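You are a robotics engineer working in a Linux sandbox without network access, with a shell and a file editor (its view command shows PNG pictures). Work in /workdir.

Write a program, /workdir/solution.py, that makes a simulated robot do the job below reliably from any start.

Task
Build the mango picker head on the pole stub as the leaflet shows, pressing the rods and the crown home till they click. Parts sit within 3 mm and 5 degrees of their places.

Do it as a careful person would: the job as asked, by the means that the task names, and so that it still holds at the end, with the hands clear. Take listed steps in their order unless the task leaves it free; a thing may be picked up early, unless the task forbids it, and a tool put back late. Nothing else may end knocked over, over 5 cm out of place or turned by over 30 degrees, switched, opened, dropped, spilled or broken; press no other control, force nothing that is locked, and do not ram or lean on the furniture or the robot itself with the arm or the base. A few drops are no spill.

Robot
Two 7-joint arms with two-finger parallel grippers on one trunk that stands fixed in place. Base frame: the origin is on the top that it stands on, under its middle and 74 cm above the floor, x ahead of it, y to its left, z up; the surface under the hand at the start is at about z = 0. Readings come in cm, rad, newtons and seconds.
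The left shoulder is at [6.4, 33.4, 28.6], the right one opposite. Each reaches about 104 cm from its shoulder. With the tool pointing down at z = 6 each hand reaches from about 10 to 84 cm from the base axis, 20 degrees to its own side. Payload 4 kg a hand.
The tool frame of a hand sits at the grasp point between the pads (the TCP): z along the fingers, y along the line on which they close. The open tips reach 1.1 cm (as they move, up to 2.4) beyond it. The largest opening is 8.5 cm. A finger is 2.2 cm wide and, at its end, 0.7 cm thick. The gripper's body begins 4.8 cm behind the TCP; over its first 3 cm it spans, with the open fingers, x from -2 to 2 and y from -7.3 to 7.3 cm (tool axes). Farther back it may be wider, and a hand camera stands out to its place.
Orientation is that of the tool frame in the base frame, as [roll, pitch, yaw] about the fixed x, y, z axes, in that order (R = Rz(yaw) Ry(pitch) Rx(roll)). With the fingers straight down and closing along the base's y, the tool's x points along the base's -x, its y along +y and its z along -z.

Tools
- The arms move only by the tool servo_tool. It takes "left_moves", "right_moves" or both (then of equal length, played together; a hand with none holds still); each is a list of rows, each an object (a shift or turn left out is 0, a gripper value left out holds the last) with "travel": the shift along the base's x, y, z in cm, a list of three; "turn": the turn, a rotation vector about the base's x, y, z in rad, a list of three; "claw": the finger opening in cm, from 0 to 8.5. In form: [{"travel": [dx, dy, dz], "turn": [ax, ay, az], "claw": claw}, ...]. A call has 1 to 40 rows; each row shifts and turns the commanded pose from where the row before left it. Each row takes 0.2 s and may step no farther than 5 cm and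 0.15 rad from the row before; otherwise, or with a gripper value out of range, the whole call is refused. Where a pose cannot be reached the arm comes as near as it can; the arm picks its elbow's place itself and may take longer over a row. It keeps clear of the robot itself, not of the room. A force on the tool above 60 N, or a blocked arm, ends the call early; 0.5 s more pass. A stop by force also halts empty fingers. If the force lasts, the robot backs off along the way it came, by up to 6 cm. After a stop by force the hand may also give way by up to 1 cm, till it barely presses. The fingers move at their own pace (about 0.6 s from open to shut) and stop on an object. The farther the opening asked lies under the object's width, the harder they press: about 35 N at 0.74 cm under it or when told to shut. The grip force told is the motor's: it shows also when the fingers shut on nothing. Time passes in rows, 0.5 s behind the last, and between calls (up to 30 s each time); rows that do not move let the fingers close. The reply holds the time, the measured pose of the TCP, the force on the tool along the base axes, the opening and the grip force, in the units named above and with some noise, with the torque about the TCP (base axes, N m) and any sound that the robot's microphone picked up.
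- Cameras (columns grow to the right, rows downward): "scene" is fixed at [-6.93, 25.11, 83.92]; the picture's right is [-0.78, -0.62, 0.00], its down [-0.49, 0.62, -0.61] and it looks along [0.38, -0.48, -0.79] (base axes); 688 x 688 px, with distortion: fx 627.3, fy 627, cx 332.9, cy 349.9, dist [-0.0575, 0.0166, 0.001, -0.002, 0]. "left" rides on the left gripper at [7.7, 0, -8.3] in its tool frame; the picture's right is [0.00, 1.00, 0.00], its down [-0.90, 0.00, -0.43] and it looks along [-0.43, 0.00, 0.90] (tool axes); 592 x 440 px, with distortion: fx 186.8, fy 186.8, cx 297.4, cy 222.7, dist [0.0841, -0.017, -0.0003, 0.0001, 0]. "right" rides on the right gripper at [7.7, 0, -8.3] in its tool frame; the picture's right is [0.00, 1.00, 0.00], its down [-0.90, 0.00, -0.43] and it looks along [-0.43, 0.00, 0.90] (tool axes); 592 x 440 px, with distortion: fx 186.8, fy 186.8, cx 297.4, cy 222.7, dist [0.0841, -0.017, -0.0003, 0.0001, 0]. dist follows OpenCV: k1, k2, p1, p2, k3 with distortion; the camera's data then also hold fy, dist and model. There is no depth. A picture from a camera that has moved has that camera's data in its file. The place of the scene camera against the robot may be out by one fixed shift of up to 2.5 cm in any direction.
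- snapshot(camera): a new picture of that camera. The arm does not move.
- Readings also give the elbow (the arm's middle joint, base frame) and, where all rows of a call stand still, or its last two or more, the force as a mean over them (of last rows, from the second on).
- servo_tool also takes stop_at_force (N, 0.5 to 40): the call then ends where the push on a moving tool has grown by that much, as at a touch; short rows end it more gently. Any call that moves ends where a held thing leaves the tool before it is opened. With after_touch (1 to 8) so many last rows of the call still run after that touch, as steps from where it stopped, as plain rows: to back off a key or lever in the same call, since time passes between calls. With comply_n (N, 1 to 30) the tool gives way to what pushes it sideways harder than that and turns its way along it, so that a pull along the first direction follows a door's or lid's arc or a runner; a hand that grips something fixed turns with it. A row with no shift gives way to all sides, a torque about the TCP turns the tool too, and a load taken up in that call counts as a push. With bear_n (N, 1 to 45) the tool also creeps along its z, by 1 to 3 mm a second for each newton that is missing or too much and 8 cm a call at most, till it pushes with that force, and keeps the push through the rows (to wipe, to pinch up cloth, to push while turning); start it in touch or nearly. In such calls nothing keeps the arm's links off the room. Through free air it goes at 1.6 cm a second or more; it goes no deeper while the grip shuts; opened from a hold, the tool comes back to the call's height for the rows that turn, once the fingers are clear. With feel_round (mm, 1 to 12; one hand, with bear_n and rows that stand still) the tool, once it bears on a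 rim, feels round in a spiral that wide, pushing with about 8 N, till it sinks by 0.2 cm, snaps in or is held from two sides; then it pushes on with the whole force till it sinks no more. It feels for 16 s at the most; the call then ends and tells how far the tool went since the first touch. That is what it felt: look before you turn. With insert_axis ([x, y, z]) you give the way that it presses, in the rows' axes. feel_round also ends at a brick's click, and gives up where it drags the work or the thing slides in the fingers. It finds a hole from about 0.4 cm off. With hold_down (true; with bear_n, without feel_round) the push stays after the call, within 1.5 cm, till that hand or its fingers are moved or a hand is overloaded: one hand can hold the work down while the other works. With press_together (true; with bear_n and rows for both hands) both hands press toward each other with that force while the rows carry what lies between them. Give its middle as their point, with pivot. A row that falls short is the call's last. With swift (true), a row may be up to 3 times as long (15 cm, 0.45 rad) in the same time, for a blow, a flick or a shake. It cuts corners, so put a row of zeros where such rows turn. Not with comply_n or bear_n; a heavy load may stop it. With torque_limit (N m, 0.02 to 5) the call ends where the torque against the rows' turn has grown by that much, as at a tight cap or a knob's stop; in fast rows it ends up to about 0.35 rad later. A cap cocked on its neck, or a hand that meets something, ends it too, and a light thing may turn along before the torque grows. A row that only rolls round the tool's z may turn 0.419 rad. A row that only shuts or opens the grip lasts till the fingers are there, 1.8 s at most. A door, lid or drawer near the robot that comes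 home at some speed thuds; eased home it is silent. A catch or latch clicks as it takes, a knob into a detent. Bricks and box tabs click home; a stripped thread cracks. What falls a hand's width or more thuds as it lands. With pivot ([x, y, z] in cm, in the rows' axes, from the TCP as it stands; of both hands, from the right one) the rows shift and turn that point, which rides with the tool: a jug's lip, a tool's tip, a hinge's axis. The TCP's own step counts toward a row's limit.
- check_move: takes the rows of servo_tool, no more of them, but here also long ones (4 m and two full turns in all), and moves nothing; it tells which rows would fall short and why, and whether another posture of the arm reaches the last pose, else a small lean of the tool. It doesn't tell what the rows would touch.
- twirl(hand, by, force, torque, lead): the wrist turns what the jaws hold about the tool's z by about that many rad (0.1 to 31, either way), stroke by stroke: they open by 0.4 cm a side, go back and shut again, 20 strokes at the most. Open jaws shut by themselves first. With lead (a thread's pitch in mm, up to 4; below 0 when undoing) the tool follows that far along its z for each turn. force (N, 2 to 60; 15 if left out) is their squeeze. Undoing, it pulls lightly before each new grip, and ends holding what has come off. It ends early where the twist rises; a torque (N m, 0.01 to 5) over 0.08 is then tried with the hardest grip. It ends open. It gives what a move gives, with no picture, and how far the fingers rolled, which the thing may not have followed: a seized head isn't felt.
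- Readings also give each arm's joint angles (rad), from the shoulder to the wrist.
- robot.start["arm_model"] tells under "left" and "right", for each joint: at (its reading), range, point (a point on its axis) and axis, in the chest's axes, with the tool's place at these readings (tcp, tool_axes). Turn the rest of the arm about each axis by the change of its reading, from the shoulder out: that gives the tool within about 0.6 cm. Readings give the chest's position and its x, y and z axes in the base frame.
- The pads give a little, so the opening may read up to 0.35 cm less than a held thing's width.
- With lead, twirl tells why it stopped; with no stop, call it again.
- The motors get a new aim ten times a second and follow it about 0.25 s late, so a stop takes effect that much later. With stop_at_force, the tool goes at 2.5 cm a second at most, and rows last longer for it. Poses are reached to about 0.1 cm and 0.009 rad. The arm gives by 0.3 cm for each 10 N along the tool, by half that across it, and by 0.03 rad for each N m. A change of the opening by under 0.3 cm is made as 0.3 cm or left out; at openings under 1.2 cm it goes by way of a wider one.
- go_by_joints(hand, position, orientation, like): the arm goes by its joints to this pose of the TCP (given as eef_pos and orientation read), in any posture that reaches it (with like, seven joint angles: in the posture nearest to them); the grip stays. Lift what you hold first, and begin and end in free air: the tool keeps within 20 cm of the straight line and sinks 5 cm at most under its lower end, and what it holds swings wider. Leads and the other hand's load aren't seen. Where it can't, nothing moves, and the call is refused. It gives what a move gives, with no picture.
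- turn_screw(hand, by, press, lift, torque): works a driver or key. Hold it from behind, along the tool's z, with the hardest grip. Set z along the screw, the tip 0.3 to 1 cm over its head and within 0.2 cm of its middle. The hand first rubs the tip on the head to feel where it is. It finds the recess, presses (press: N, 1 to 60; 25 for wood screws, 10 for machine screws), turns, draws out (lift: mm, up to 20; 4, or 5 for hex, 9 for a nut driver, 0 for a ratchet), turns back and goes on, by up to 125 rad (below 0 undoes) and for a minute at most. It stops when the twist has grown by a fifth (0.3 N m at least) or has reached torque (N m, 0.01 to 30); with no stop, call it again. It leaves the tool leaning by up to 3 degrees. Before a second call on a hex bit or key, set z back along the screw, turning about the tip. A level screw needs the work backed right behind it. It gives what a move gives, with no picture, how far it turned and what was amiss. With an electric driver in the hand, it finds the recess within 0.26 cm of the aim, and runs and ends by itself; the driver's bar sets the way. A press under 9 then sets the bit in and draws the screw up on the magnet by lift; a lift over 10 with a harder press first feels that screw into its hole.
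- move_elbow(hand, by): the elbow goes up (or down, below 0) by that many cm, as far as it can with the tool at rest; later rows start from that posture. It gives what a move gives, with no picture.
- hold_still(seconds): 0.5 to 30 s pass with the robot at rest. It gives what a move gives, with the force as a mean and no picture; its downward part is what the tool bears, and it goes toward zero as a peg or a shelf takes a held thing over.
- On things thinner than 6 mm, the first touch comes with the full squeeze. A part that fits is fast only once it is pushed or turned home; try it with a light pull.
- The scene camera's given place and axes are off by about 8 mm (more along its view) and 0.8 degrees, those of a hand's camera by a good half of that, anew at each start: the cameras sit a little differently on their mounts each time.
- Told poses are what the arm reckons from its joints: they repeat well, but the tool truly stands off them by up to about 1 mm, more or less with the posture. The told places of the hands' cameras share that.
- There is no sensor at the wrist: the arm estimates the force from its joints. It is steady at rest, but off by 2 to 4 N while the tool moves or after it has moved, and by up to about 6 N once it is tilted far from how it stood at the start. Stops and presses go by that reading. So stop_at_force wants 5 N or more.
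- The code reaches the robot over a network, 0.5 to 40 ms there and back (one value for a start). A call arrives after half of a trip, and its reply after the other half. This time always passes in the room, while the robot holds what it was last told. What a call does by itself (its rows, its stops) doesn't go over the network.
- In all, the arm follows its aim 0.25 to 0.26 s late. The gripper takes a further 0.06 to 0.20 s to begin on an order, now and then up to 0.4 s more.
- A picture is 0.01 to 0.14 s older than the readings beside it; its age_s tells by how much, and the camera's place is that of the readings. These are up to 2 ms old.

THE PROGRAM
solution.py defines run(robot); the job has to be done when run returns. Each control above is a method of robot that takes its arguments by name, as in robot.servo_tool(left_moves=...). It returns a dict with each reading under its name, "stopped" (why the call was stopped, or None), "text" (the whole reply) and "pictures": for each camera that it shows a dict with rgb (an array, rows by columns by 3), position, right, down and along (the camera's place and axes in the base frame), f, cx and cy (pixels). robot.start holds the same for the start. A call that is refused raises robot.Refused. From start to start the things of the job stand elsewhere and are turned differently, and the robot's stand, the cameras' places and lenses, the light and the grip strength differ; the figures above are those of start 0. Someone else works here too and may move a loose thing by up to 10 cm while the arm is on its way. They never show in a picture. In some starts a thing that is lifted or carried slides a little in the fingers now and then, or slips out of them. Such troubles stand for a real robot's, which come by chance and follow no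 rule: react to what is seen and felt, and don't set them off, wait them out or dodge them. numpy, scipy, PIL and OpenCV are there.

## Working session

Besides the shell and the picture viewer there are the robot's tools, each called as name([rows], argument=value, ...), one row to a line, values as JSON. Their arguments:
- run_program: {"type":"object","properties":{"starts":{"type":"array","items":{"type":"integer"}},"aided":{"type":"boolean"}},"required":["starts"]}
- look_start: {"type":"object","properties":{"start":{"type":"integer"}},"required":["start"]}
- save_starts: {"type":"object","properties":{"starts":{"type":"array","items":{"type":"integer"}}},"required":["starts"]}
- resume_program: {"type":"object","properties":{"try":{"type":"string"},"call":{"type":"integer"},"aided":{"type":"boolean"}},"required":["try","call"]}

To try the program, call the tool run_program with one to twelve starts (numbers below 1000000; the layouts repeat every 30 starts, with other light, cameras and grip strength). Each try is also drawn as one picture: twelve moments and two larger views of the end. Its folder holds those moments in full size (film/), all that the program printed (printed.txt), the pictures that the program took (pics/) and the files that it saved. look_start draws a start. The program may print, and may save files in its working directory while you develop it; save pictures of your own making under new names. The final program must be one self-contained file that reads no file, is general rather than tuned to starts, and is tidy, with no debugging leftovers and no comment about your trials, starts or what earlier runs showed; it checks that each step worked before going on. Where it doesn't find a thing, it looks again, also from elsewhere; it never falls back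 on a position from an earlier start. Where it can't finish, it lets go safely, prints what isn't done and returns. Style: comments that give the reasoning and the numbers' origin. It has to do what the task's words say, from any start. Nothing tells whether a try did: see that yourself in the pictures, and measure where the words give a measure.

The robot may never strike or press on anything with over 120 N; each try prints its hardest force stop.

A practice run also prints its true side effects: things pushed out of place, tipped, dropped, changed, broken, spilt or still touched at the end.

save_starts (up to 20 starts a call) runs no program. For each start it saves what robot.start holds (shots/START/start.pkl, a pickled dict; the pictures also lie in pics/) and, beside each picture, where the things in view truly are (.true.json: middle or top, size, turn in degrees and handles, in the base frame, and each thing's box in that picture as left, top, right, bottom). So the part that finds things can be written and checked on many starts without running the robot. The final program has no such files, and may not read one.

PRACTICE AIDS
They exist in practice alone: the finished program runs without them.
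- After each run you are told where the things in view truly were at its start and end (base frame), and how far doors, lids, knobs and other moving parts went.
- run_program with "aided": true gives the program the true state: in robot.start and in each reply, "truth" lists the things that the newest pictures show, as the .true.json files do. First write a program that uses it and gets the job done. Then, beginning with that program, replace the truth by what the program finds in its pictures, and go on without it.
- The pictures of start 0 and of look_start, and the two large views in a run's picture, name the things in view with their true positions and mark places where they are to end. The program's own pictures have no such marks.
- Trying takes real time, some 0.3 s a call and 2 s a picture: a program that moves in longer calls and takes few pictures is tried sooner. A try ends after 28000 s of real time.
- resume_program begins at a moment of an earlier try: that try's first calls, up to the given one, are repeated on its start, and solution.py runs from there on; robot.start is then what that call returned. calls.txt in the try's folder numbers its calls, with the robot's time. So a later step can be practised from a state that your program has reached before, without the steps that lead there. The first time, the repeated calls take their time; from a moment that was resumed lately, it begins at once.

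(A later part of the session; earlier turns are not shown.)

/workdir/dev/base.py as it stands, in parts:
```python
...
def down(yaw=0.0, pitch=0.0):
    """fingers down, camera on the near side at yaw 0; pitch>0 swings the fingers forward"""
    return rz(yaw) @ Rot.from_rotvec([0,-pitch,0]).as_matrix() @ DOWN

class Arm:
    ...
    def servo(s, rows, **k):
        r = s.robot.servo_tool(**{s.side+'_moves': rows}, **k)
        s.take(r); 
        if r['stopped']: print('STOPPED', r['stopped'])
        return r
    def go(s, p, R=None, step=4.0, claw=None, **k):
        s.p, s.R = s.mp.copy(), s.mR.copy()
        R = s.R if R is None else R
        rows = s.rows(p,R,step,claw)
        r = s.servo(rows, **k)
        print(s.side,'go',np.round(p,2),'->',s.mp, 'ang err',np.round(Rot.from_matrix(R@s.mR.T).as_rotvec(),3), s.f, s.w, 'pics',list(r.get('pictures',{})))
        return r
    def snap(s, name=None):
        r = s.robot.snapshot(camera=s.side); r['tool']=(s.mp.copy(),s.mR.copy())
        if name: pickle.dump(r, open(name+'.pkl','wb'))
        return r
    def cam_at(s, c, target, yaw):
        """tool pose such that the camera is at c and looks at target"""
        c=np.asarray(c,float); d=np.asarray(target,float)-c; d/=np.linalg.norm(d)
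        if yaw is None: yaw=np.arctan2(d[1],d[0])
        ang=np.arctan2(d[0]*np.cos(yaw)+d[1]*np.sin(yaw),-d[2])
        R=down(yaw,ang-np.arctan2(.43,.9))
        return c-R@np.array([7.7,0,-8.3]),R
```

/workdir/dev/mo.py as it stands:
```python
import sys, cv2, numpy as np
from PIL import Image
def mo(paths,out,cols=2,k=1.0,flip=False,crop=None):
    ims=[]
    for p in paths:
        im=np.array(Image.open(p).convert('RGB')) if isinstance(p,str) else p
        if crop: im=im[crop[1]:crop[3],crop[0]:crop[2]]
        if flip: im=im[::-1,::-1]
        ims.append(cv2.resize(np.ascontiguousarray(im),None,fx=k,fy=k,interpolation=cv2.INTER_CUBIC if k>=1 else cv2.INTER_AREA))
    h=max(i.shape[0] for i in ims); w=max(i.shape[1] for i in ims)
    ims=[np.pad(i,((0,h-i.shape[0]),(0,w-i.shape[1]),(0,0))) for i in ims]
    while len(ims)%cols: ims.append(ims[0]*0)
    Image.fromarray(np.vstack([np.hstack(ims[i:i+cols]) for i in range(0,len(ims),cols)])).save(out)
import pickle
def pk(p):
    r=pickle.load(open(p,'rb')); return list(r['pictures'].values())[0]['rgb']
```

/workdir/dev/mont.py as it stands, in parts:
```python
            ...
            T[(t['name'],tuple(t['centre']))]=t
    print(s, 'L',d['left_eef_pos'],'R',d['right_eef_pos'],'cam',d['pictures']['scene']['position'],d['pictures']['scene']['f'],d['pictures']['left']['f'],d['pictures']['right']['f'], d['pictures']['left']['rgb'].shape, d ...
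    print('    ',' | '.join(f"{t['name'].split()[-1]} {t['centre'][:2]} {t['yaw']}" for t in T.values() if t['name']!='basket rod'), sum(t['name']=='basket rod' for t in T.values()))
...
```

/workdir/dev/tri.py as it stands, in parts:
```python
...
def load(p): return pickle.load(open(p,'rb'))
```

View /workdir/dev/a.png

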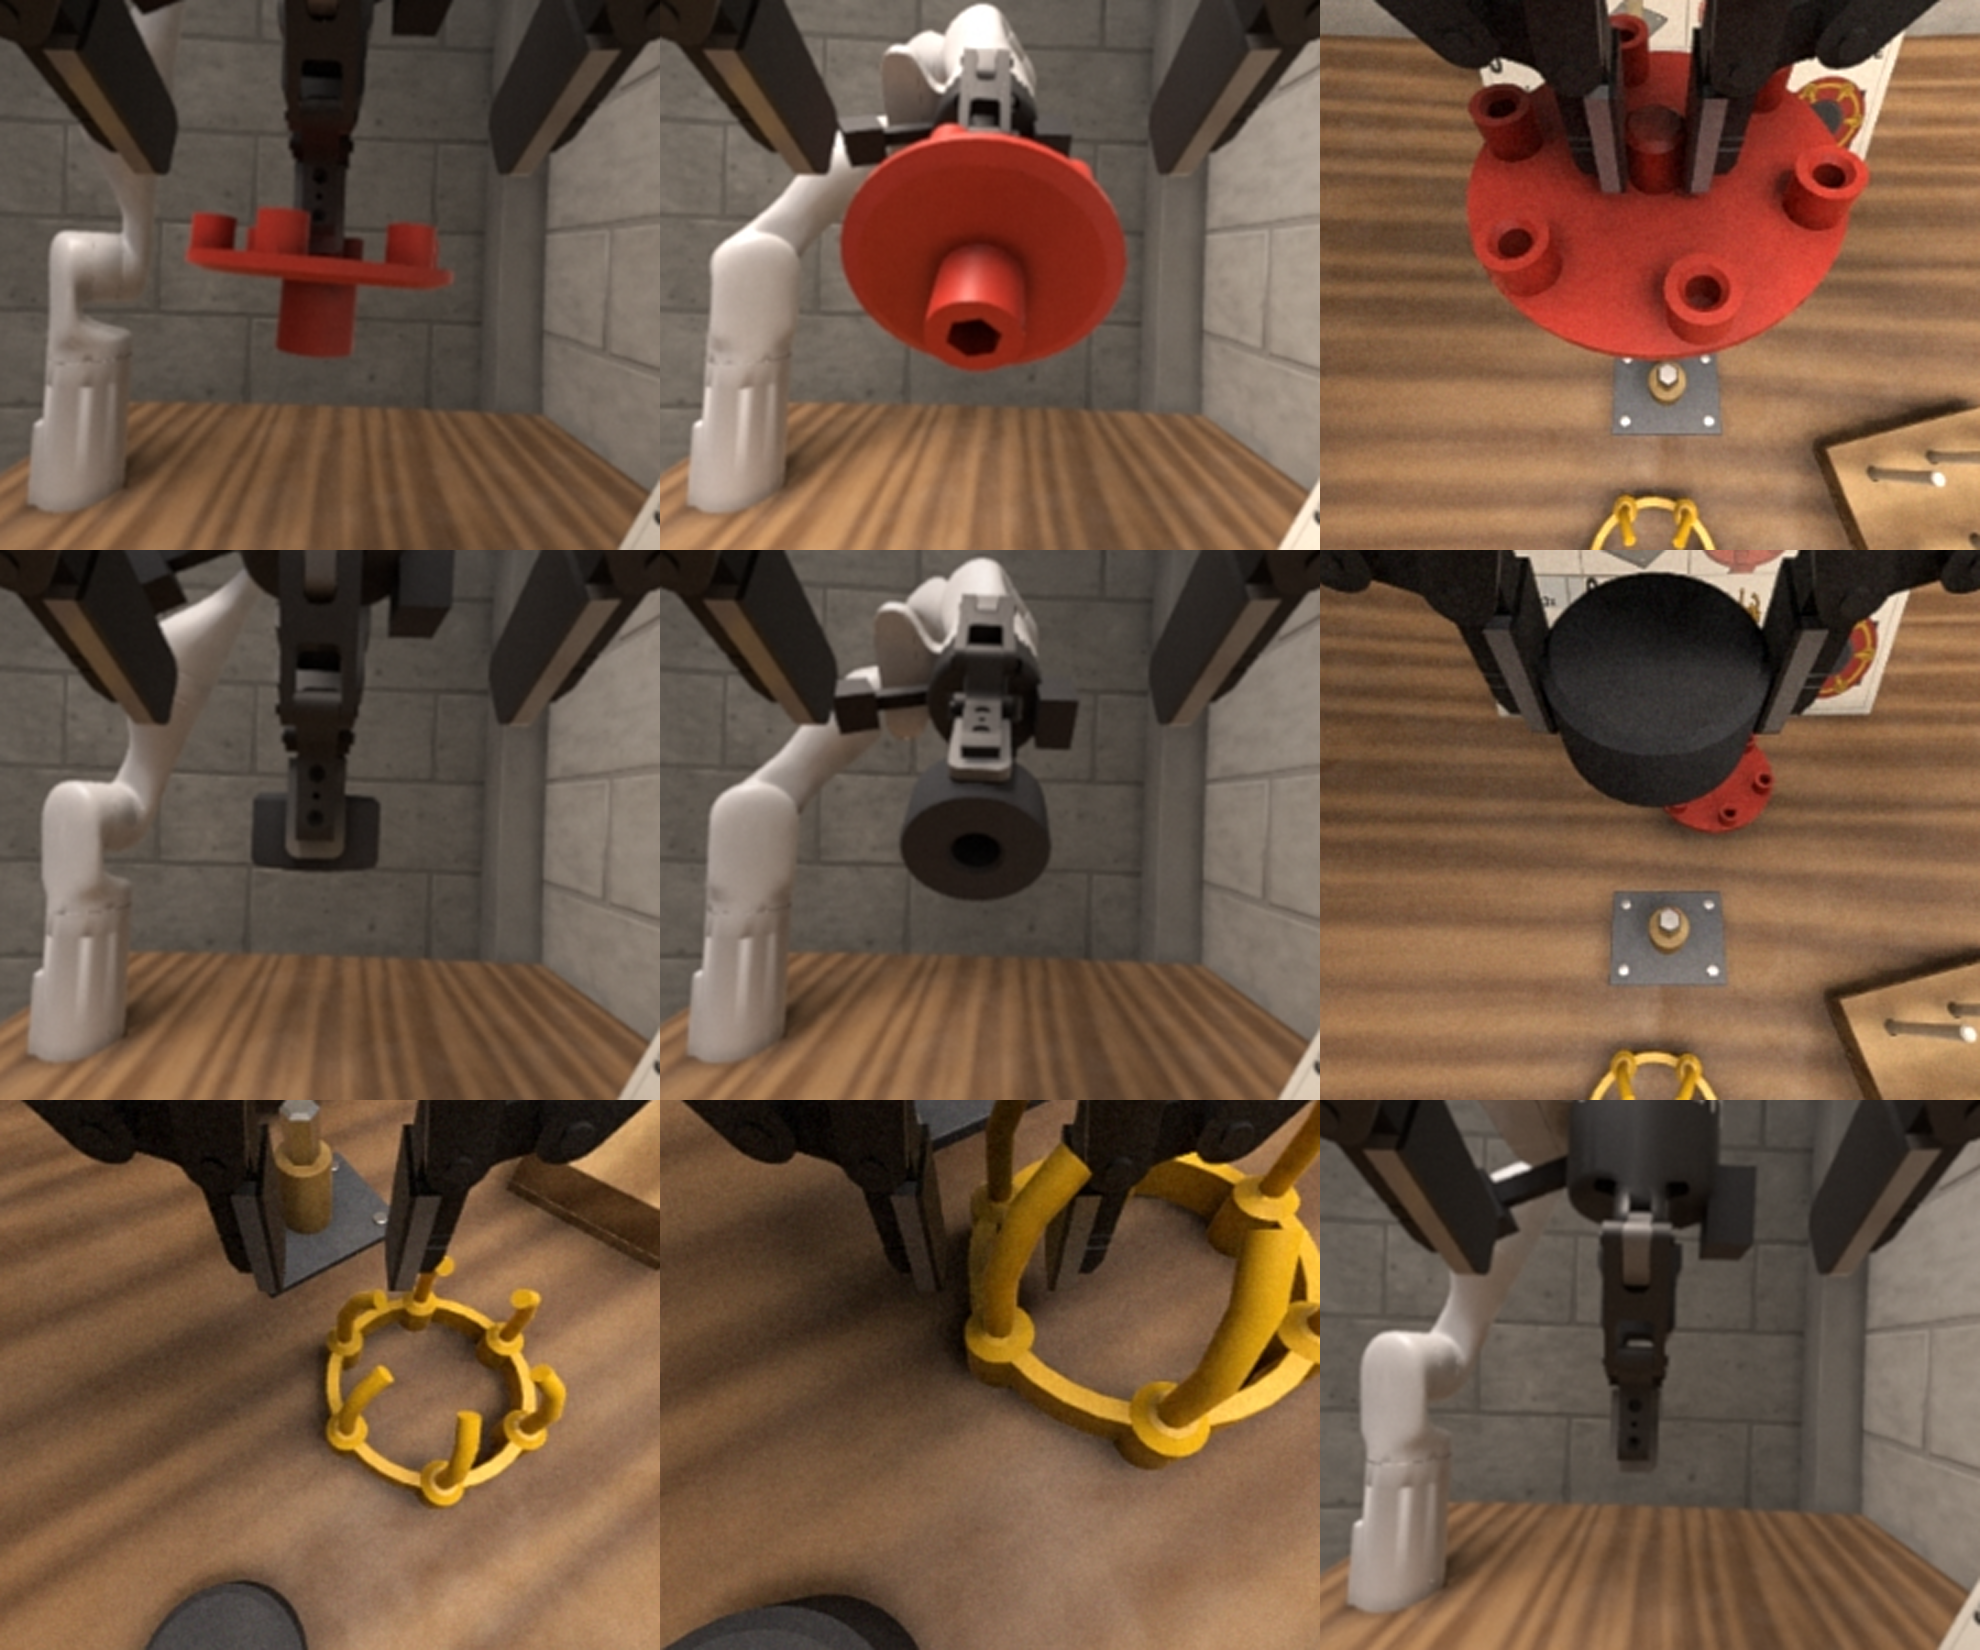

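```bash
cd /workdir
cat > dev/geo.py <<'E'
import numpy as np, cv2
from scipy.spatial.transform import Rotation as Rot
from scipy.optimize import least_squares
X,Y,Z=np.eye(3)
def rot(v): return Rot.from_rotvec(v).as_matrix()
def unit(v): return v/np.maximum(np.linalg.norm(v,axis=-1,keepdims=True),1e-12)
def basis(axis):
    u=unit(np.cross(Y if abs(axis[1])<0.9 else X,axis)); return u,np.cross(axis,u)
class Model:
    def __init__(s): s.P=[];s.T=[];s.tubes=[];s.solids=[];s.tag=[];s.cur=''
    def circle(s,c,r,n=16,axis=Z):
        u,v=basis(axis); a=(np.arange(n)+.5)[:,None]*2*np.pi/n
        s.P.append(np.asarray(c)+r*(np.cos(a)*u+np.sin(a)*v)); s.T.append(np.cos(a)*v-np.sin(a)*u)
    def line(s,a,b,n):
        a,b=np.asarray(a,float),np.asarray(b,float)
        s.P.append(a+(np.arange(n)+.5)[:,None]/n*(b-a)); s.T.append(np.tile(unit(b-a),(n,1)))
    def solid(s,N,D):
        N=np.array(N);D=np.array(D); k=np.arange(14)%len(N); s.solids.append(np.c_[N[k],D[k]])
    def tube(s,a,b,r,n=3,ends=(16,16)):
        a,b=np.asarray(a,float),np.asarray(b,float); ax=unit(b-a); u,v=basis(ax)
        for t in (np.arange(n)+.5)/max(n,1): s.tubes.append(np.r_[a+t*(b-a),ax,r])
        for c,m in zip((a,b),ends):
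            if m: s.circle(c,r,m,ax)
        t=np.arange(12)[:,None]*np.pi/6; N=np.cos(t)*u+np.sin(t)*v
        s.solid(np.r_[N,[ax,-ax]],np.r_[N@a+r*0.966,ax@b,-ax@a])
    def prism(s,poly,z0,z1,n=(0,0,0)):
        poly=np.asarray(poly,float); N=[Z,-Z];D=[z1,-z0]
        for i,(a,b) in enumerate(zip(poly,np.roll(poly,-1,0))):
            nn=unit(np.array([b[1]-a[1],a[0]-b[0],0])); N.append(nn);D.append(nn[:2]@a)
            if n[0]: s.line([*a,z0],[*b,z0],n[0])
            if n[1]: s.line([*a,z1],[*b,z1],n[1])
            if n[2]: s.line([*a,z0],[*a,z1],n[2])
        s.solid(N,D)
    def done(s):
        s.P=np.vstack(s.P);s.T=np.vstack(s.T);s.tubes=np.array(s.tubes).reshape(-1,7);s.solids=np.array(s.solids); return s
    def outline(s,eye):
        c,ax,r=s.tubes[:,:3],s.tubes[:,3:6],s.tubes[:,6:]
        d=eye-c; d-=ax*(d*ax).sum(1,keepdims=True); L=np.maximum(np.linalg.norm(d,axis=1,keepdims=True),1e-6); d/=L
        k=np.minimum(r/L,1); side=np.cross(ax,d)*np.sqrt(1-k*k)*r; c=c+d*k*r
        return np.vstack([s.P,c+side,c-side]),np.vstack([s.T,ax,ax])
def hidden(P,eye,solids,margin=0.03):
    N,D=solids[...,:3],solids[...,3]-margin
    a=np.einsum('pi,ski->psk',P,N)-D; b=(N@eye-D)[None]
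    with np.errstate(divide='ignore',invalid='ignore'): t=a/(a-b)
    lo=np.where(a>0,np.where(b>0,2,t),0).max(2); hi=np.where((b>0)&(a<=0),t,1).min(2)
    return (lo<hi).any(1)
def rect(a,b): return [(a,b),(-a,b),(-a,-b),(a,-b)]
def ring6(R,off=0): a=off+np.arange(6)*np.pi/3; return R*np.c_[np.cos(a),np.sin(a)]
DIM=dict(pl=5,pw=4,ph=.4,sx=3.8,sy=2.8,sr=.45,sh=.55,pr=1.6,pz=5,hr=1.05,hz=7.7,hr2=.85,hz2=8,
 R=4.8,dr=5.8,dz=4.0,dz0=3.6,sor=.85,soz=5.6,sir=.45,siz=5.45,pegr=.9,pegz=5.85,pegr2=.75,pegz2=6,slr=1.7,
 cr=2.9,cz=2.8,cr2=2.6,cz2=3.1,
 KR=4.8,br=.9,bz=1.7,ri=4.55,ro=5.05,rz0=.1,rz1=1.6,fr=.36,f1r=4.8,f1z=3.6,f2r=4.5,f2z=5.4,f3r=3.7,f3z=6.7)
def stub(d):
    m=Model(); m.prism(rect(d['pl'],d['pw']),0,d['ph'],(10,10,0))
    for x,y in rect(d['sx'],d['sy']): m.circle([x,y,d['sh']],d['sr'],10)
    m.tube([0,0,d['ph']],[0,0,d['pz']],d['pr'],6,(20,20))
    m.prism(ring6(d['hr'],np.pi/6),d['pz'],d['hz'],(0,3,4)); m.prism(ring6(d['hr2'],np.pi/6),d['hz'],d['hz2'],(0,3,0))
    return m.done()
def hub(d):
    m=Model(); m.tube([0,0,d['dz0']],[0,0,d['dz']],d['dr'],0,(60,60)); m.tube([0,0,0],[0,0,d['dz0']],d['slr'],4,(20,0))
    for x,y in ring6(d['R']):
        m.tube([x,y,d['dz']],[x,y,d['soz']],d['sor'],3,(12,16)); m.circle([x,y,d['soz']],d['sir']+.12,12)
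    m.tube([0,0,d['dz']],[0,0,d['pegz']],d['pegr'],3,(12,16))
    return m.done()
def cush(d):
    m=Model(); m.tube([0,0,0],[0,0,d['cz']],d['cr'],5,(40,40)); m.tube([0,0,d['cz']],[0,0,d['cz2']],d['cr2'],0,(0,40)); return m.done()
def crown(d):
    m=Model()
    for r in (d['ri'],d['ro']):
        for z in (d['rz0'],d['rz1']): m.circle([0,0,z],r,60)
    for k in range(18):
        a,b=k*np.pi/9,(k+1)*np.pi/9; ea,eb=np.array([np.cos(a),np.sin(a)]),np.array([np.cos(b),np.sin(b)])
        m.prism([ea*d['ro'],eb*d['ro'],eb*(d['ri']+.07),ea*(d['ri']+.07)],d['rz0'],d['rz1'])
    for e in ring6(1):
        m.tube([*e*d['KR'],0],[*e*d['KR'],d['bz']],d['br'],2,(12,14))
        pts=[[*e*d['KR'],d['bz']]]+[[*e*d[f'f{i}r'],d[f'f{i}z']] for i in (1,2,3)]
        for i in range(3): m.tube(pts[i],pts[i+1],d['fr'],3,(0,10 if i==2 else 0))
    return m.done()
def gripper(w):
    tip=tip_reach(w); m=Model()
    for s in (1,-1):
        def box(x,y0,y1,z0,z1):
            ya,yb=sorted((s*y0,s*y1)); m.prism([(x,yb),(-x,yb),(-x,ya),(x,ya)],z0,z1)
        box(1.2,w/2-.1,w/2+.85,tip-4,tip+.1); box(.9,w/2,w/2+1.5,tip-4,tip-.4); box(1.5,w/2,w/2+3.3,tip-6.5,tip-3.6); box(2.1,0,max(4,w/2+3.3),-9,tip-5.8)
    return np.array(m.solids)
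def tip_reach(w): return np.interp(w,[0,2,4,6,8.5],[2.4,2.35,2.2,1.85,1.1])
class View:
    def __init__(s,pic,tool=None,w=8.5):
        s.rgb=pic['rgb']; s.p0=np.array(pic['position'],float); s.R0=Rot.from_matrix(np.c_[pic['right'],pic['down'],pic['along']]).as_matrix()
        s.f=np.array([pic['f'],pic['fy']]);s.c=np.array([pic['cx'],pic['cy']]);s.k=np.array(pic['dist']); s.tool=tool; s.w=w
        im=cv2.GaussianBlur(s.rgb.astype(np.float32),(0,0),0.6)
        l=np.sqrt(im+10); s.feat=np.dstack([l.mean(2),2*(l[...,0]-l[...,1]),1.5*(l[...,2]-l[...,1])]).astype(np.float32)
    def pose(s,mount): return s.p0+s.R0@mount[:3], s.R0@rot(mount[3:])
    def project(s,P,mount):
        p,R=s.pose(mount); q=(P-p)@R; xy=q[:,:2]/np.maximum(q[:,2:],1e-3); x,y=xy.T; r2=np.minimum(x*x+y*y,4); k=s.k
        g=1+r2*(k[0]+r2*(k[1]+r2*k[4]))
        return np.c_[x*g+2*k[2]*x*y+k[3]*(r2+2*x*x),y*g+k[2]*(r2+2*y*y)+2*k[3]*x*y]*s.f+s.c
def sample(im,uv):
    sh=uv.shape[:-1]; uv=uv.reshape(sh[0],-1,2).astype(np.float32)
    return cv2.remap(im,uv[...,0],uv[...,1],cv2.INTER_LINEAR,borderMode=cv2.BORDER_REPLICATE).reshape(*sh,-1)
def edges(v,m,p,R,mount,W):
    eye=v.pose(mount)[0]; e=(eye-p)@R; P,T=m.outline(e); Pw=P@R.T+p
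    uv=v.project(Pw,mount); t=v.project(Pw+.01*T@R.T,mount)-uv
    h,w=v.rgb.shape[:2]
    ok=(uv>3).all(1)&(uv<[w-4,h-4]).all(1)&~hidden(P,e,m.solids)
    if v.tool is not None: ok&=~hidden((Pw-v.tool[0])@v.tool[1],(eye-v.tool[0])@v.tool[1],gripper(v.w))
    idx=np.flatnonzero(ok); uv=uv[idx]; t=unit(t[idx]); n=np.c_[-t[:,1],t[:,0]]
    s=np.arange(-W-1.5,W+1.6,.5)
    prof=sum(sample(v.feat,uv[:,None]+s[None,:,None]*n[:,None]+k*t[:,None]) for k in (-1,0,1))/3
    g=np.linalg.norm(prof[:,4:]-prof[:,:-4],axis=2); s=s[2:-2]
    peak=(g[:,1:-1]>=g[:,2:])&(g[:,1:-1]>g[:,:-2]); sc=peak*g[:,1:-1]*np.exp(-.5*(s[1:-1]/(.7*W))**2)
    j=sc.argmax(1)+1; i=np.arange(len(j)); a,b,c=g[i,j-1],g[i,j],g[i,j+1]
    off=s[j]+.5*np.clip(.5*(a-c)/np.minimum(a-2*b+c,-1e-6),-1,1)
    wt=np.where(sc.max(1)>0,np.clip((b-.35)/1.5,0,1),0)
    return idx,uv+off[:,None]*n,n,wt,uv
def draw(v,m,p,R,mount,k=5,box=None):
    idx,q,n,wt,uv=edges(v,m,p,R,mount,1.5)
    lo=np.maximum(uv.min(0)-12,0).astype(int); hi=(uv.max(0)+12).astype(int)
    im=cv2.resize(v.rgb[lo[1]:hi[1],lo[0]:hi[0]],None,fx=k,fy=k,interpolation=cv2.INTER_CUBIC)
    for a,w in zip(uv,wt): cv2.circle(im,tuple(np.round(((a-lo+.5)*k-.5)).astype(int).tolist()),1,(0,255,0) if w>.2 else (0,120,255),-1)
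    return im
E
cat > dev/fitdims.py <<'E'
import sys,pickle,json; sys.path.insert(0,'dev')
from geo import *
from mo import mo
def V(p,w=8.5):
    r=pickle.load(open(p,'rb')); return View(list(r['pictures'].values())[0],r['tool'],w)
D='runs/006_start0/'
sets=[(stub,[V(D+f'stub{i}.pkl') for i in range(6)]+[V('runs/005_start0/obj0.pkl'),V('runs/005_start0/obj1.pkl')],[34.6,-5.3,np.pi/2]),
(hub,[V(D+f'hub{i}.pkl') for i in range(6,12)]+[V('runs/005_start0/obj2.pkl')],[48.5,-9.4,np.radians(73)]),
(cush,[V(D+f'cush{i}.pkl') for i in range(18,24)],[15.4,9.8,0]),
(crown,[V(D+f'crown{i}.pkl') for i in range(13,18)]+[V(D+f'cush{i}.pkl') for i in (22,)],[12.2,-3.8,np.radians(26)]),
(crown,[V('runs/005_start0/obj3.pkl'),V('runs/005_start0/obj0.pkl')],[20.3,-3.8,np.radians(27)]),
(crown,[V('runs/007_start0/crown_hover.pkl',3)],[21.9,-1.3,np.radians(26)]),
]
keys=list(DIM); x=np.r_[np.zeros(6),np.concatenate([s[2] for s in sets]),[DIM[k] for k in keys]]; x0=x.copy(); nb=6+3*len(sets)
def un(x): return x[:6],[(np.r_[x[6+3*i:8+3*i],0],rot(Z*x[8+3*i])) for i in range(len(sets))],dict(zip(keys,x[nb:]))
sig=np.r_[[.5]*3,[.01]*3,[2,2,.3]*len(sets),[.5]*len(keys)]
for it,W in enumerate([9,7,5,4,4,3,3,2.5,2,2,1.5,1.5,1.2,1.2]):
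    mount,poses,d=un(x); obs=[]
    for (f,vs,_),(p,R) in zip(sets,poses):
        m=f(d); obs.append([edges(v,m,p,R,mount,W) for v in vs])
    def res(x):
        mount,poses,d=un(x); out=[]; ms={f:f(d) for f in (stub,hub,cush,crown)}
        for (f,vs,_),(p,R),ob in zip(sets,poses,obs):
            for v,(idx,q,n,wt,_) in zip(vs,ob):
                P,T=ms[f].outline((v.pose(mount)[0]-p)@R)
                out.append(((v.project(P[idx]@R.T+p,mount)-q)*n).sum(1))
        return np.concatenate(out)
    wt=np.concatenate([o[3] for ob in obs for o in ob])
    free=np.arange(len(x) if it>2 else nb)
    r=res(x); J=np.array([(res(x+1e-4*np.eye(len(x))[i])-r)/1e-4 for i in free]).T; dx=np.zeros(len(free))
    for _ in range(5):
        w=wt/(1+((r+J@dx)/(W*.3))**2)
        dx=-np.linalg.solve(J.T@(J*w[:,None])+np.diag(1/sig[free]**2),J.T@(w*r)+((x-x0)/sig**2)[free])
    x[free]+=dx; print(W,np.round(x[:6],4),np.average(np.abs(r),weights=wt))
mount,poses,d=un(x); print(np.round(x[6:nb].reshape(-1,3)*[1,1,57.3],2)); print({k:round(float(v),2) for k,v in d.items()})
ims=[]
for i,js in [(0,(0,2,4)),(1,(0,2)),(2,(1,)),(3,(3,)),(5,(0,))]:
    for j in js:
        im=draw(sets[i][1][j],sets[i][0](d),*poses[i],mount,4); ims.append(im[:600,:520])
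mo(ims,'dev/a.png',4)
E
time python dev/fitdims.py
```

```text
9 [ 1.640e-02 -7.110e-02  4.291e-01  9.700e-03 -4.000e-04  9.000e-04] 2.81181108111039
7 [ 0.0538 -0.2541  0.5044  0.003  -0.0022  0.0021] 1.4804883237131758
5 [ 0.0708 -0.3363  0.5292 -0.0006 -0.0031  0.0024] 1.0908664858699466
4 [ 0.0726 -0.4174  0.4429 -0.0052 -0.0033  0.0024] 0.916521443920749
4 [ 0.0718 -0.4326  0.4375 -0.0059 -0.0033  0.0025] 0.7062600717441321
3 [ 0.0625 -0.4303  0.4528 -0.0057 -0.0028  0.0026] 0.5269144276843997
3 [ 0.0606 -0.4318  0.4522 -0.0058 -0.0027  0.0026] 0.501364801769341
2.5 [ 0.0623 -0.4318  0.4527 -0.0058 -0.0028  0.0026] 0.4587956098572602
2 [ 0.0609 -0.431   0.4531 -0.0058 -0.0027  0.0026] 0.43312207010755915
2 [ 0.0606 -0.4313  0.4544 -0.0058 -0.0027  0.0025] 0.43155141651548934
1.5 [ 0.0625 -0.4324  0.454  -0.0058 -0.0028  0.0025] 0.3955620488497908
1.5 [ 0.0626 -0.4328  0.4528 -0.0059 -0.0028  0.0025] 0.3949396635168931
1.2 [ 0.062  -0.4325  0.455  -0.0059 -0.0028  0.0025] 0.3471820182200306
1.2 [ 0.0591 -0.4334  0.4543 -0.006  -0.0026  0.0025] 0.34456763337500945
[[ 3.399e+01 -5.150e+00  8.995e+01]
 [ 4.851e+01 -9.570e+00  7.300e+01]
 [ 1.538e+01  9.630e+00 -1.000e-02]
 [ 1.219e+01 -3.940e+00  2.629e+01]
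 [ 2.028e+01 -3.940e+00  2.731e+01]
 [ 2.179e+01 -1.790e+00  1.625e+01]]
{'pl': 4.99, 'pw': 3.99, 'ph': 0.56, 'sx': 3.81, 'sy': 2.82, 'sr': 0.41, 'sh': 0.7, 'pr': 1.59, 'pz': 4.96, 'hr': 0.95, 'hz': 7.45, 'hr2': 0.78, 'hz2': 7.72, 'R': 4.83, 'dr': 5.83, 'dz': 4.02, 'dz0': 3.99, 'sor': 0.89, 'soz': 5.42, 'sir': 0.26, 'siz': 5.45, 'pegr': 0.9, 'pegz': 5.82, 'pegr2': 0.75, 'pegz2': 6.0, 'slr': 1.6, 'cr': 2.9, 'cz': 2.76, 'cr2': 2.91, 'cz2': 2.75, 'KR': 4.81, 'br': 0.93, 'bz': 1.78, 'ri': 4.48, 'ro': 5.11, 'rz0': 0.33, 'rz1': 1.8, 'fr': 0.36, 'f1r': 4.82, 'f1z': 4.13, 'f2r': 4.23, 'f2z': 5.79, 'f3r': 3.31, 'f3z': 6.63}
real	0m53.133s
user	0m48.990s
sys	0m4.621s
```

View /workdir/dev/a.png

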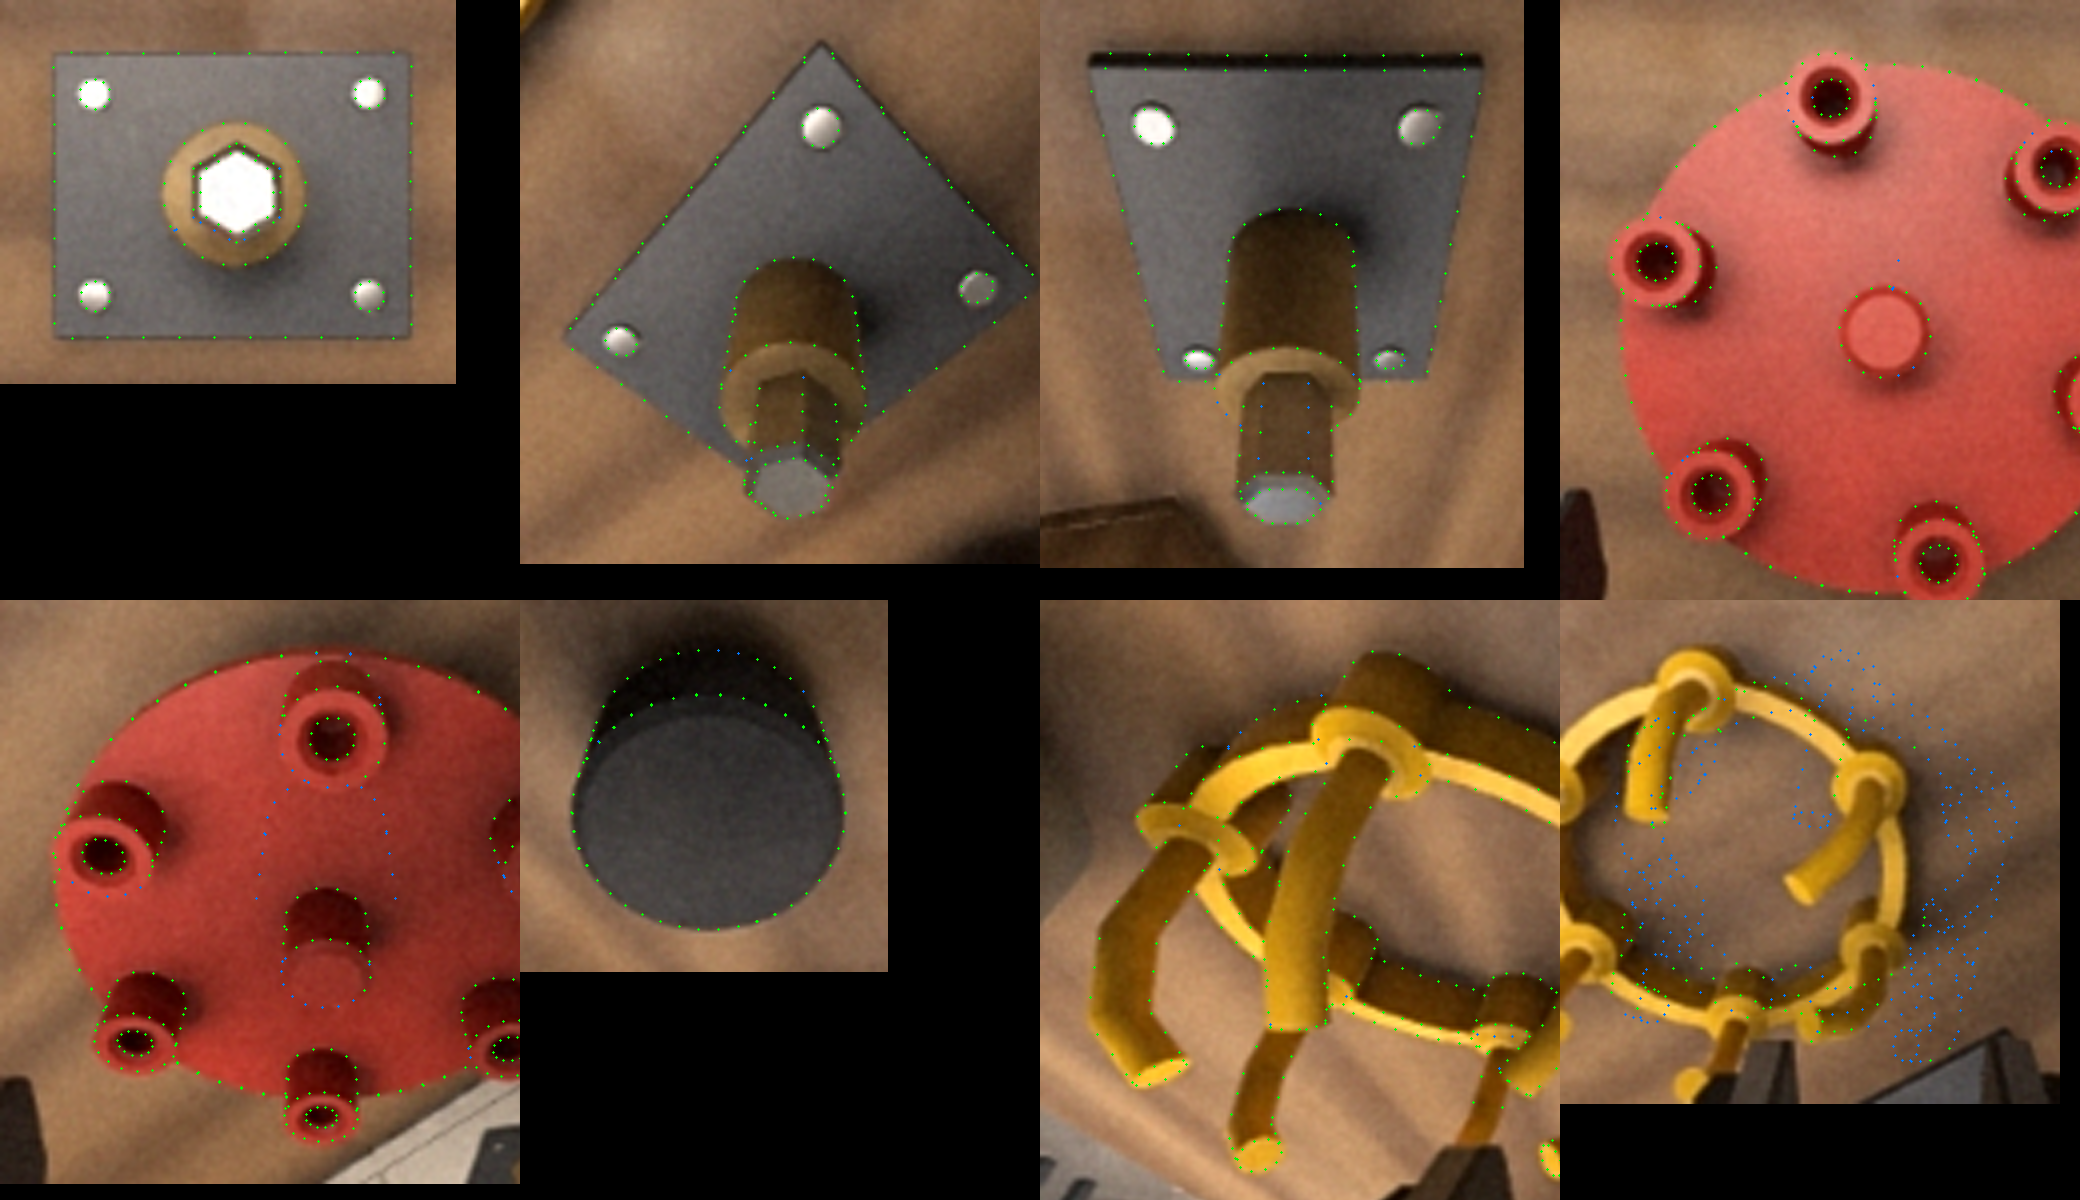

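```bash
cd /workdir
cat > dev/e4.py <<'E'
def T(r,name):
    return [t for t in r['truth'] if t['name']==name]
def run(robot):
    L=Arm(robot,'left'); Rr=Arm(robot,'right')
    p,R=Rr.cam_at([50,-32,36],[34,-5,14],None)
    Rr.go([40,-55,40],down(0.8,0.2))
    off=np.array([0,-.15,0]); S=np.array([33.99,-5.15,0])
    def extra(r): return {k:v for k,v in r.items() if not k.startswith(('left_','right_','chest','left j')) and k not in('text','pictures','truth','t','stopped')}
    def fine(p,R,**k):
        L.go(p,R,**k)
        for i in range(2):
            if np.linalg.norm(L.mp-p)>.06: L.go(p,R)
    def grip(w):
        r=L.servo([{'claw':w}]); print('GRIP',L.w,r['left_finger_force'],L.f,extra(r))
    def creep(n,dz,lim=35):
        for i in range(n):
            r=L.servo([{'travel':[0,0,-dz]}]); print('  CREEP',L.mp,L.f,r['left_torque'],L.w,extra(r))
            if L.f[2]>lim: break
    def truth(name):
        r=L.snap(); print('TRUTH',[(t['centre'],t['yaw'],t['tilt'],t['foot_top_z']) for t in T(r,name)]); return r
    R0=down(0.3)
    L.go([48.5,-9.4,14],R0,claw=3.2); h=np.array(T(L.snap(),'picker hub')[0]['centre'])+off
    fine(np.r_[h[:2],6.9],R0); grip(0); L.go(np.r_[h[:2],16]); R1=down(0.3+np.radians(17)); fine(S+Z*15.2,R1); L.snap('hub_over')
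    creep(18,.22,25); grip(3.2); L.go(S+Z*20); truth('picker hub')
    L.go([15.4,9.8,20],down(),claw=8.5);L.go([15.4,9.8,9],down()); h=np.array(T(L.snap(),'fruit cushion')[0]['centre'])+off
    fine(np.r_[h[:2],3.2],down()); grip(5.2); L.go(np.r_[h[:2],17]); fine(S+Z*14.7,down()); L.snap('cush_over'); creep(14,.22,20); grip(7); L.go(S+Z*22,claw=2.4); truth('fruit cushion')
    rods=[np.array(t['centre'])+off for t in T(robot.start,'basket rod')]
    for i,c in enumerate(rods):
        a=np.radians(-90+60*i); s=S+4.8*np.array([np.cos(a),np.sin(a),0])
        L.go([L.mp[0],L.mp[1],25]); L.go(np.r_[c[:2],25],down()); L.go(np.r_[c[:2],16],down()); L.snap(f'rod{i}_hover'); fine(np.r_[c[:2],11.2],down()); grip(0); L.go(np.r_[c[:2],32]); L.snap(f'rod{i}_held')
        L.go(s+Z*32,down()); fine(s+Z*21.3,down()); L.snap(f'rod{i}_over')
        if i<2: creep(20,.2,35)
        else:
            r=L.servo([{'travel':[0,0,0]}],bear_n=25,feel_round=4); print(r['text'][:60],L.mp,L.f,extra(r))
        grip(2.4); L.go(s+Z*26); truth('basket rod')
    L.go([20.3,-3.8,30],down(),claw=2.4);L.go([20.3,-3.8,13],down()); L.snap('crown_h'); robot.hold_still(seconds=3); truth('finger crown')
Z=np.array([0,0,1.])
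E
cat dev/base.py dev/e4.py | sed "s/        print(s.side,'go'/        0 and print(s.side,'go'/" > solution.py
```

```text
(no output)
```

run_program(starts=[0], aided=true)

```text
start 0: the program ran to its end; ended at 251 s after 198 calls; force stops 0; side effects: none; picture: runs/008_start0/film.png
truly, at the start (base frame, cm): picker hub middle [48.5, -9.4, 3.0], turned 73.0 degrees; fruit cushion middle [15.4, 9.8, 1.6], turned 128.0 degrees; basket rod middle [22.0, -22.6, 6.3], turned -76.0 degrees; basket rod middle [23.3, -27.4, 6.3], turned -76.0 degrees; basket rod middle [24.5, -32.3, 6.3], turned -76.0 degrees; basket rod middle [27.4, -21.2, 6.3], turned -76.0 degrees; basket rod middle [28.6, -26.0, 6.3], turned -76.0 degrees; basket rod middle [29.9, -30.9, 6.3], turned -76.0 degrees; finger crown middle [20.3, -3.8, 3.5], turned 27.0 degrees; leaflet middle [68.0, -7.1, 13.3], turned -90.0 degrees; rod block middle [26.0, -26.7, 1.7], turned -76.0 degrees
truly, at the end (base frame, cm): picker hub middle [34.0, -5.0, 8.0], turned 90.0 degrees; fruit cushion middle [34.1, -5.0, 10.6], turned 137.0 degrees; basket rod middle [34.0, -9.8, 14.5], turned -76.0 degrees; basket rod middle [38.2, -7.4, 14.5], turned -75.0 degrees; basket rod middle [38.0, -2.7, 14.6], turned -97.0 degrees; basket rod middle [34.0, -0.2, 14.5], turned -75.0 degrees; basket rod middle [29.7, -2.9, 14.6], turned -74.0 degrees; basket rod middle [29.9, -7.4, 14.6], turned -80.0 degrees; finger crown middle [20.3, -3.8, 3.5], turned 27.0 degrees; rod block middle [25.9, -26.8, 1.7], turned -75.0 degrees
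 0, [0.8, 11.8]), ([27.3, -21.3, 6.3], -75.0, 0, [0.8, 11.8]), ([28.6, -26.1, 6.3], -75.0, 0, [0.8, 11.8]), ([29.9, -30.9, 6.3], -75.0, 0, [0.8, 11.8])]
GRIP 0.81 34.8 [-0.9 -0.3  1.3] {}
t: 139.9
left_eef_pos: [38.29, -2.74, 19.27]
left_orientatio [38.29 -2.74 19.27] [1.2 2.5 9.2] {'the left tool went since the first touch': [0.09, 0.0, -0.11]}
GRIP 2.37 0.1 [0.6 1.  0.9] {}
TRUTH [([33.9, -9.8, 14.5], -77.0, 0, [9.0, 20.0]), ([38.1, -7.5, 14.5], -75.0, 0, [9.0, 20.0]), ([38.2, -2.7, 14.6], -88.0, 0, [9.1, 20.1]), ([27.3, -21.3, 6.3], -75.0, 0, [0.8, 11.8]), ([28.6, -26.1, 6.3], -75.0, 0, [0.8, 11.8]), ([29.9, -31.0, 6.3], -75.0, 0, [0.8, 11.8])]
GRIP 0.81 34.2 [0.5 0.7 0.8] {}
STOPPED stopped in row 1 (left hand): it sank and bears again, or is held from two sides; the commanded pose is now the measured one
t: 173.8
left_eef_pos: [33.86, -0.04, 19.27]
left_orientatio [33.86 -0.04 19.27] [-0.1  0.8  3.1] {'the left tool went since the first touch': [-0.08, 0.25, -0.17], 'heard': 'snap', 'stopped in row 1 (left hand)': 'it sank and bears again, or is held from two sides; the commanded pose is now the measured one'}
GRIP 2.37 0.1 [0.  0.  1.4] {}
TRUTH [([34.1, -9.8, 14.5], -75.0, 0, [9.0, 20.0]), ([38.2, -7.3, 14.5], -73.0, 0, [9.0, 20.0]), ([38.1, -2.5, 14.6], -97.0, 0, [9.1, 20.1]), ([33.9, -0.2, 14.5], -74.0, 0, [9.0, 20.0]), ([28.6, -26.1, 6.3], -75.0, 0, [0.8, 11.8]), ([29.9, -30.9, 6.3], -75.0, 0, [0.8, 11.8])]
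GRIP 0.81 34.6 [0.1 0.9 2.1] {}
t: 206.2
left_eef_pos: [29.93, -2.87, 19.45]
left_orientatio [29.93 -2.87 19.45] [2.2 3.1 7.8] {'the left tool went since the first touch': [0.11, -0.08, -0.08]}
GRIP 2.37 0.0 [0.8 0.4 1.2] {}
TRUTH [([34.2, -9.8, 14.5], -74.0, 0, [9.0, 20.0]), ([38.3, -7.3, 14.5], -73.0, 0, [9.0, 20.0]), ([38.1, -2.4, 14.6], -94.0, 0, [9.1, 20.1]), ([33.9, -0.2, 14.5], -74.0, 0, [9.0, 20.0]), ([29.8, -2.8, 14.6], -76.0, 0, [9.1, 20.1]), ([29.9, -30.9, 6.3], -75.0, 0, [0.8, 11.8])]
GRIP 0.81 34.8 [-0.1  0.2  0.8] {}
t: 241.0
left_eef_pos: [29.78, -7.63, 19.21]
left_orientatio [29.78 -7.63 19.21] [-0.1  2.9  9.4] {'the left tool went since the first touch': [0.01, -0.08, -0.12]}
GRIP 2.37 0.1 [0.  0.7 1.7] {}
TRUTH [([34.0, -9.8, 14.5], -76.0, 0, [9.0, 20.0]), ([38.2, -7.4, 14.5], -75.0, 0, [9.0, 20.0]), ([38.0, -2.7, 14.6], -97.0, 3, [9.1, 20.2]), ([34.0, -0.2, 14.5], -75.0, 0, [9.0, 20.0]), ([29.7, -2.9, 14.6], -74.0, 4, [9.1, 20.2]), ([29.9, -7.4, 14.6], -80.0, 0, [9.1, 20.1])]
TRUTH [([20.3, -3.8, 3.5], 27.0, 0, [0.0, 6.9])]
```

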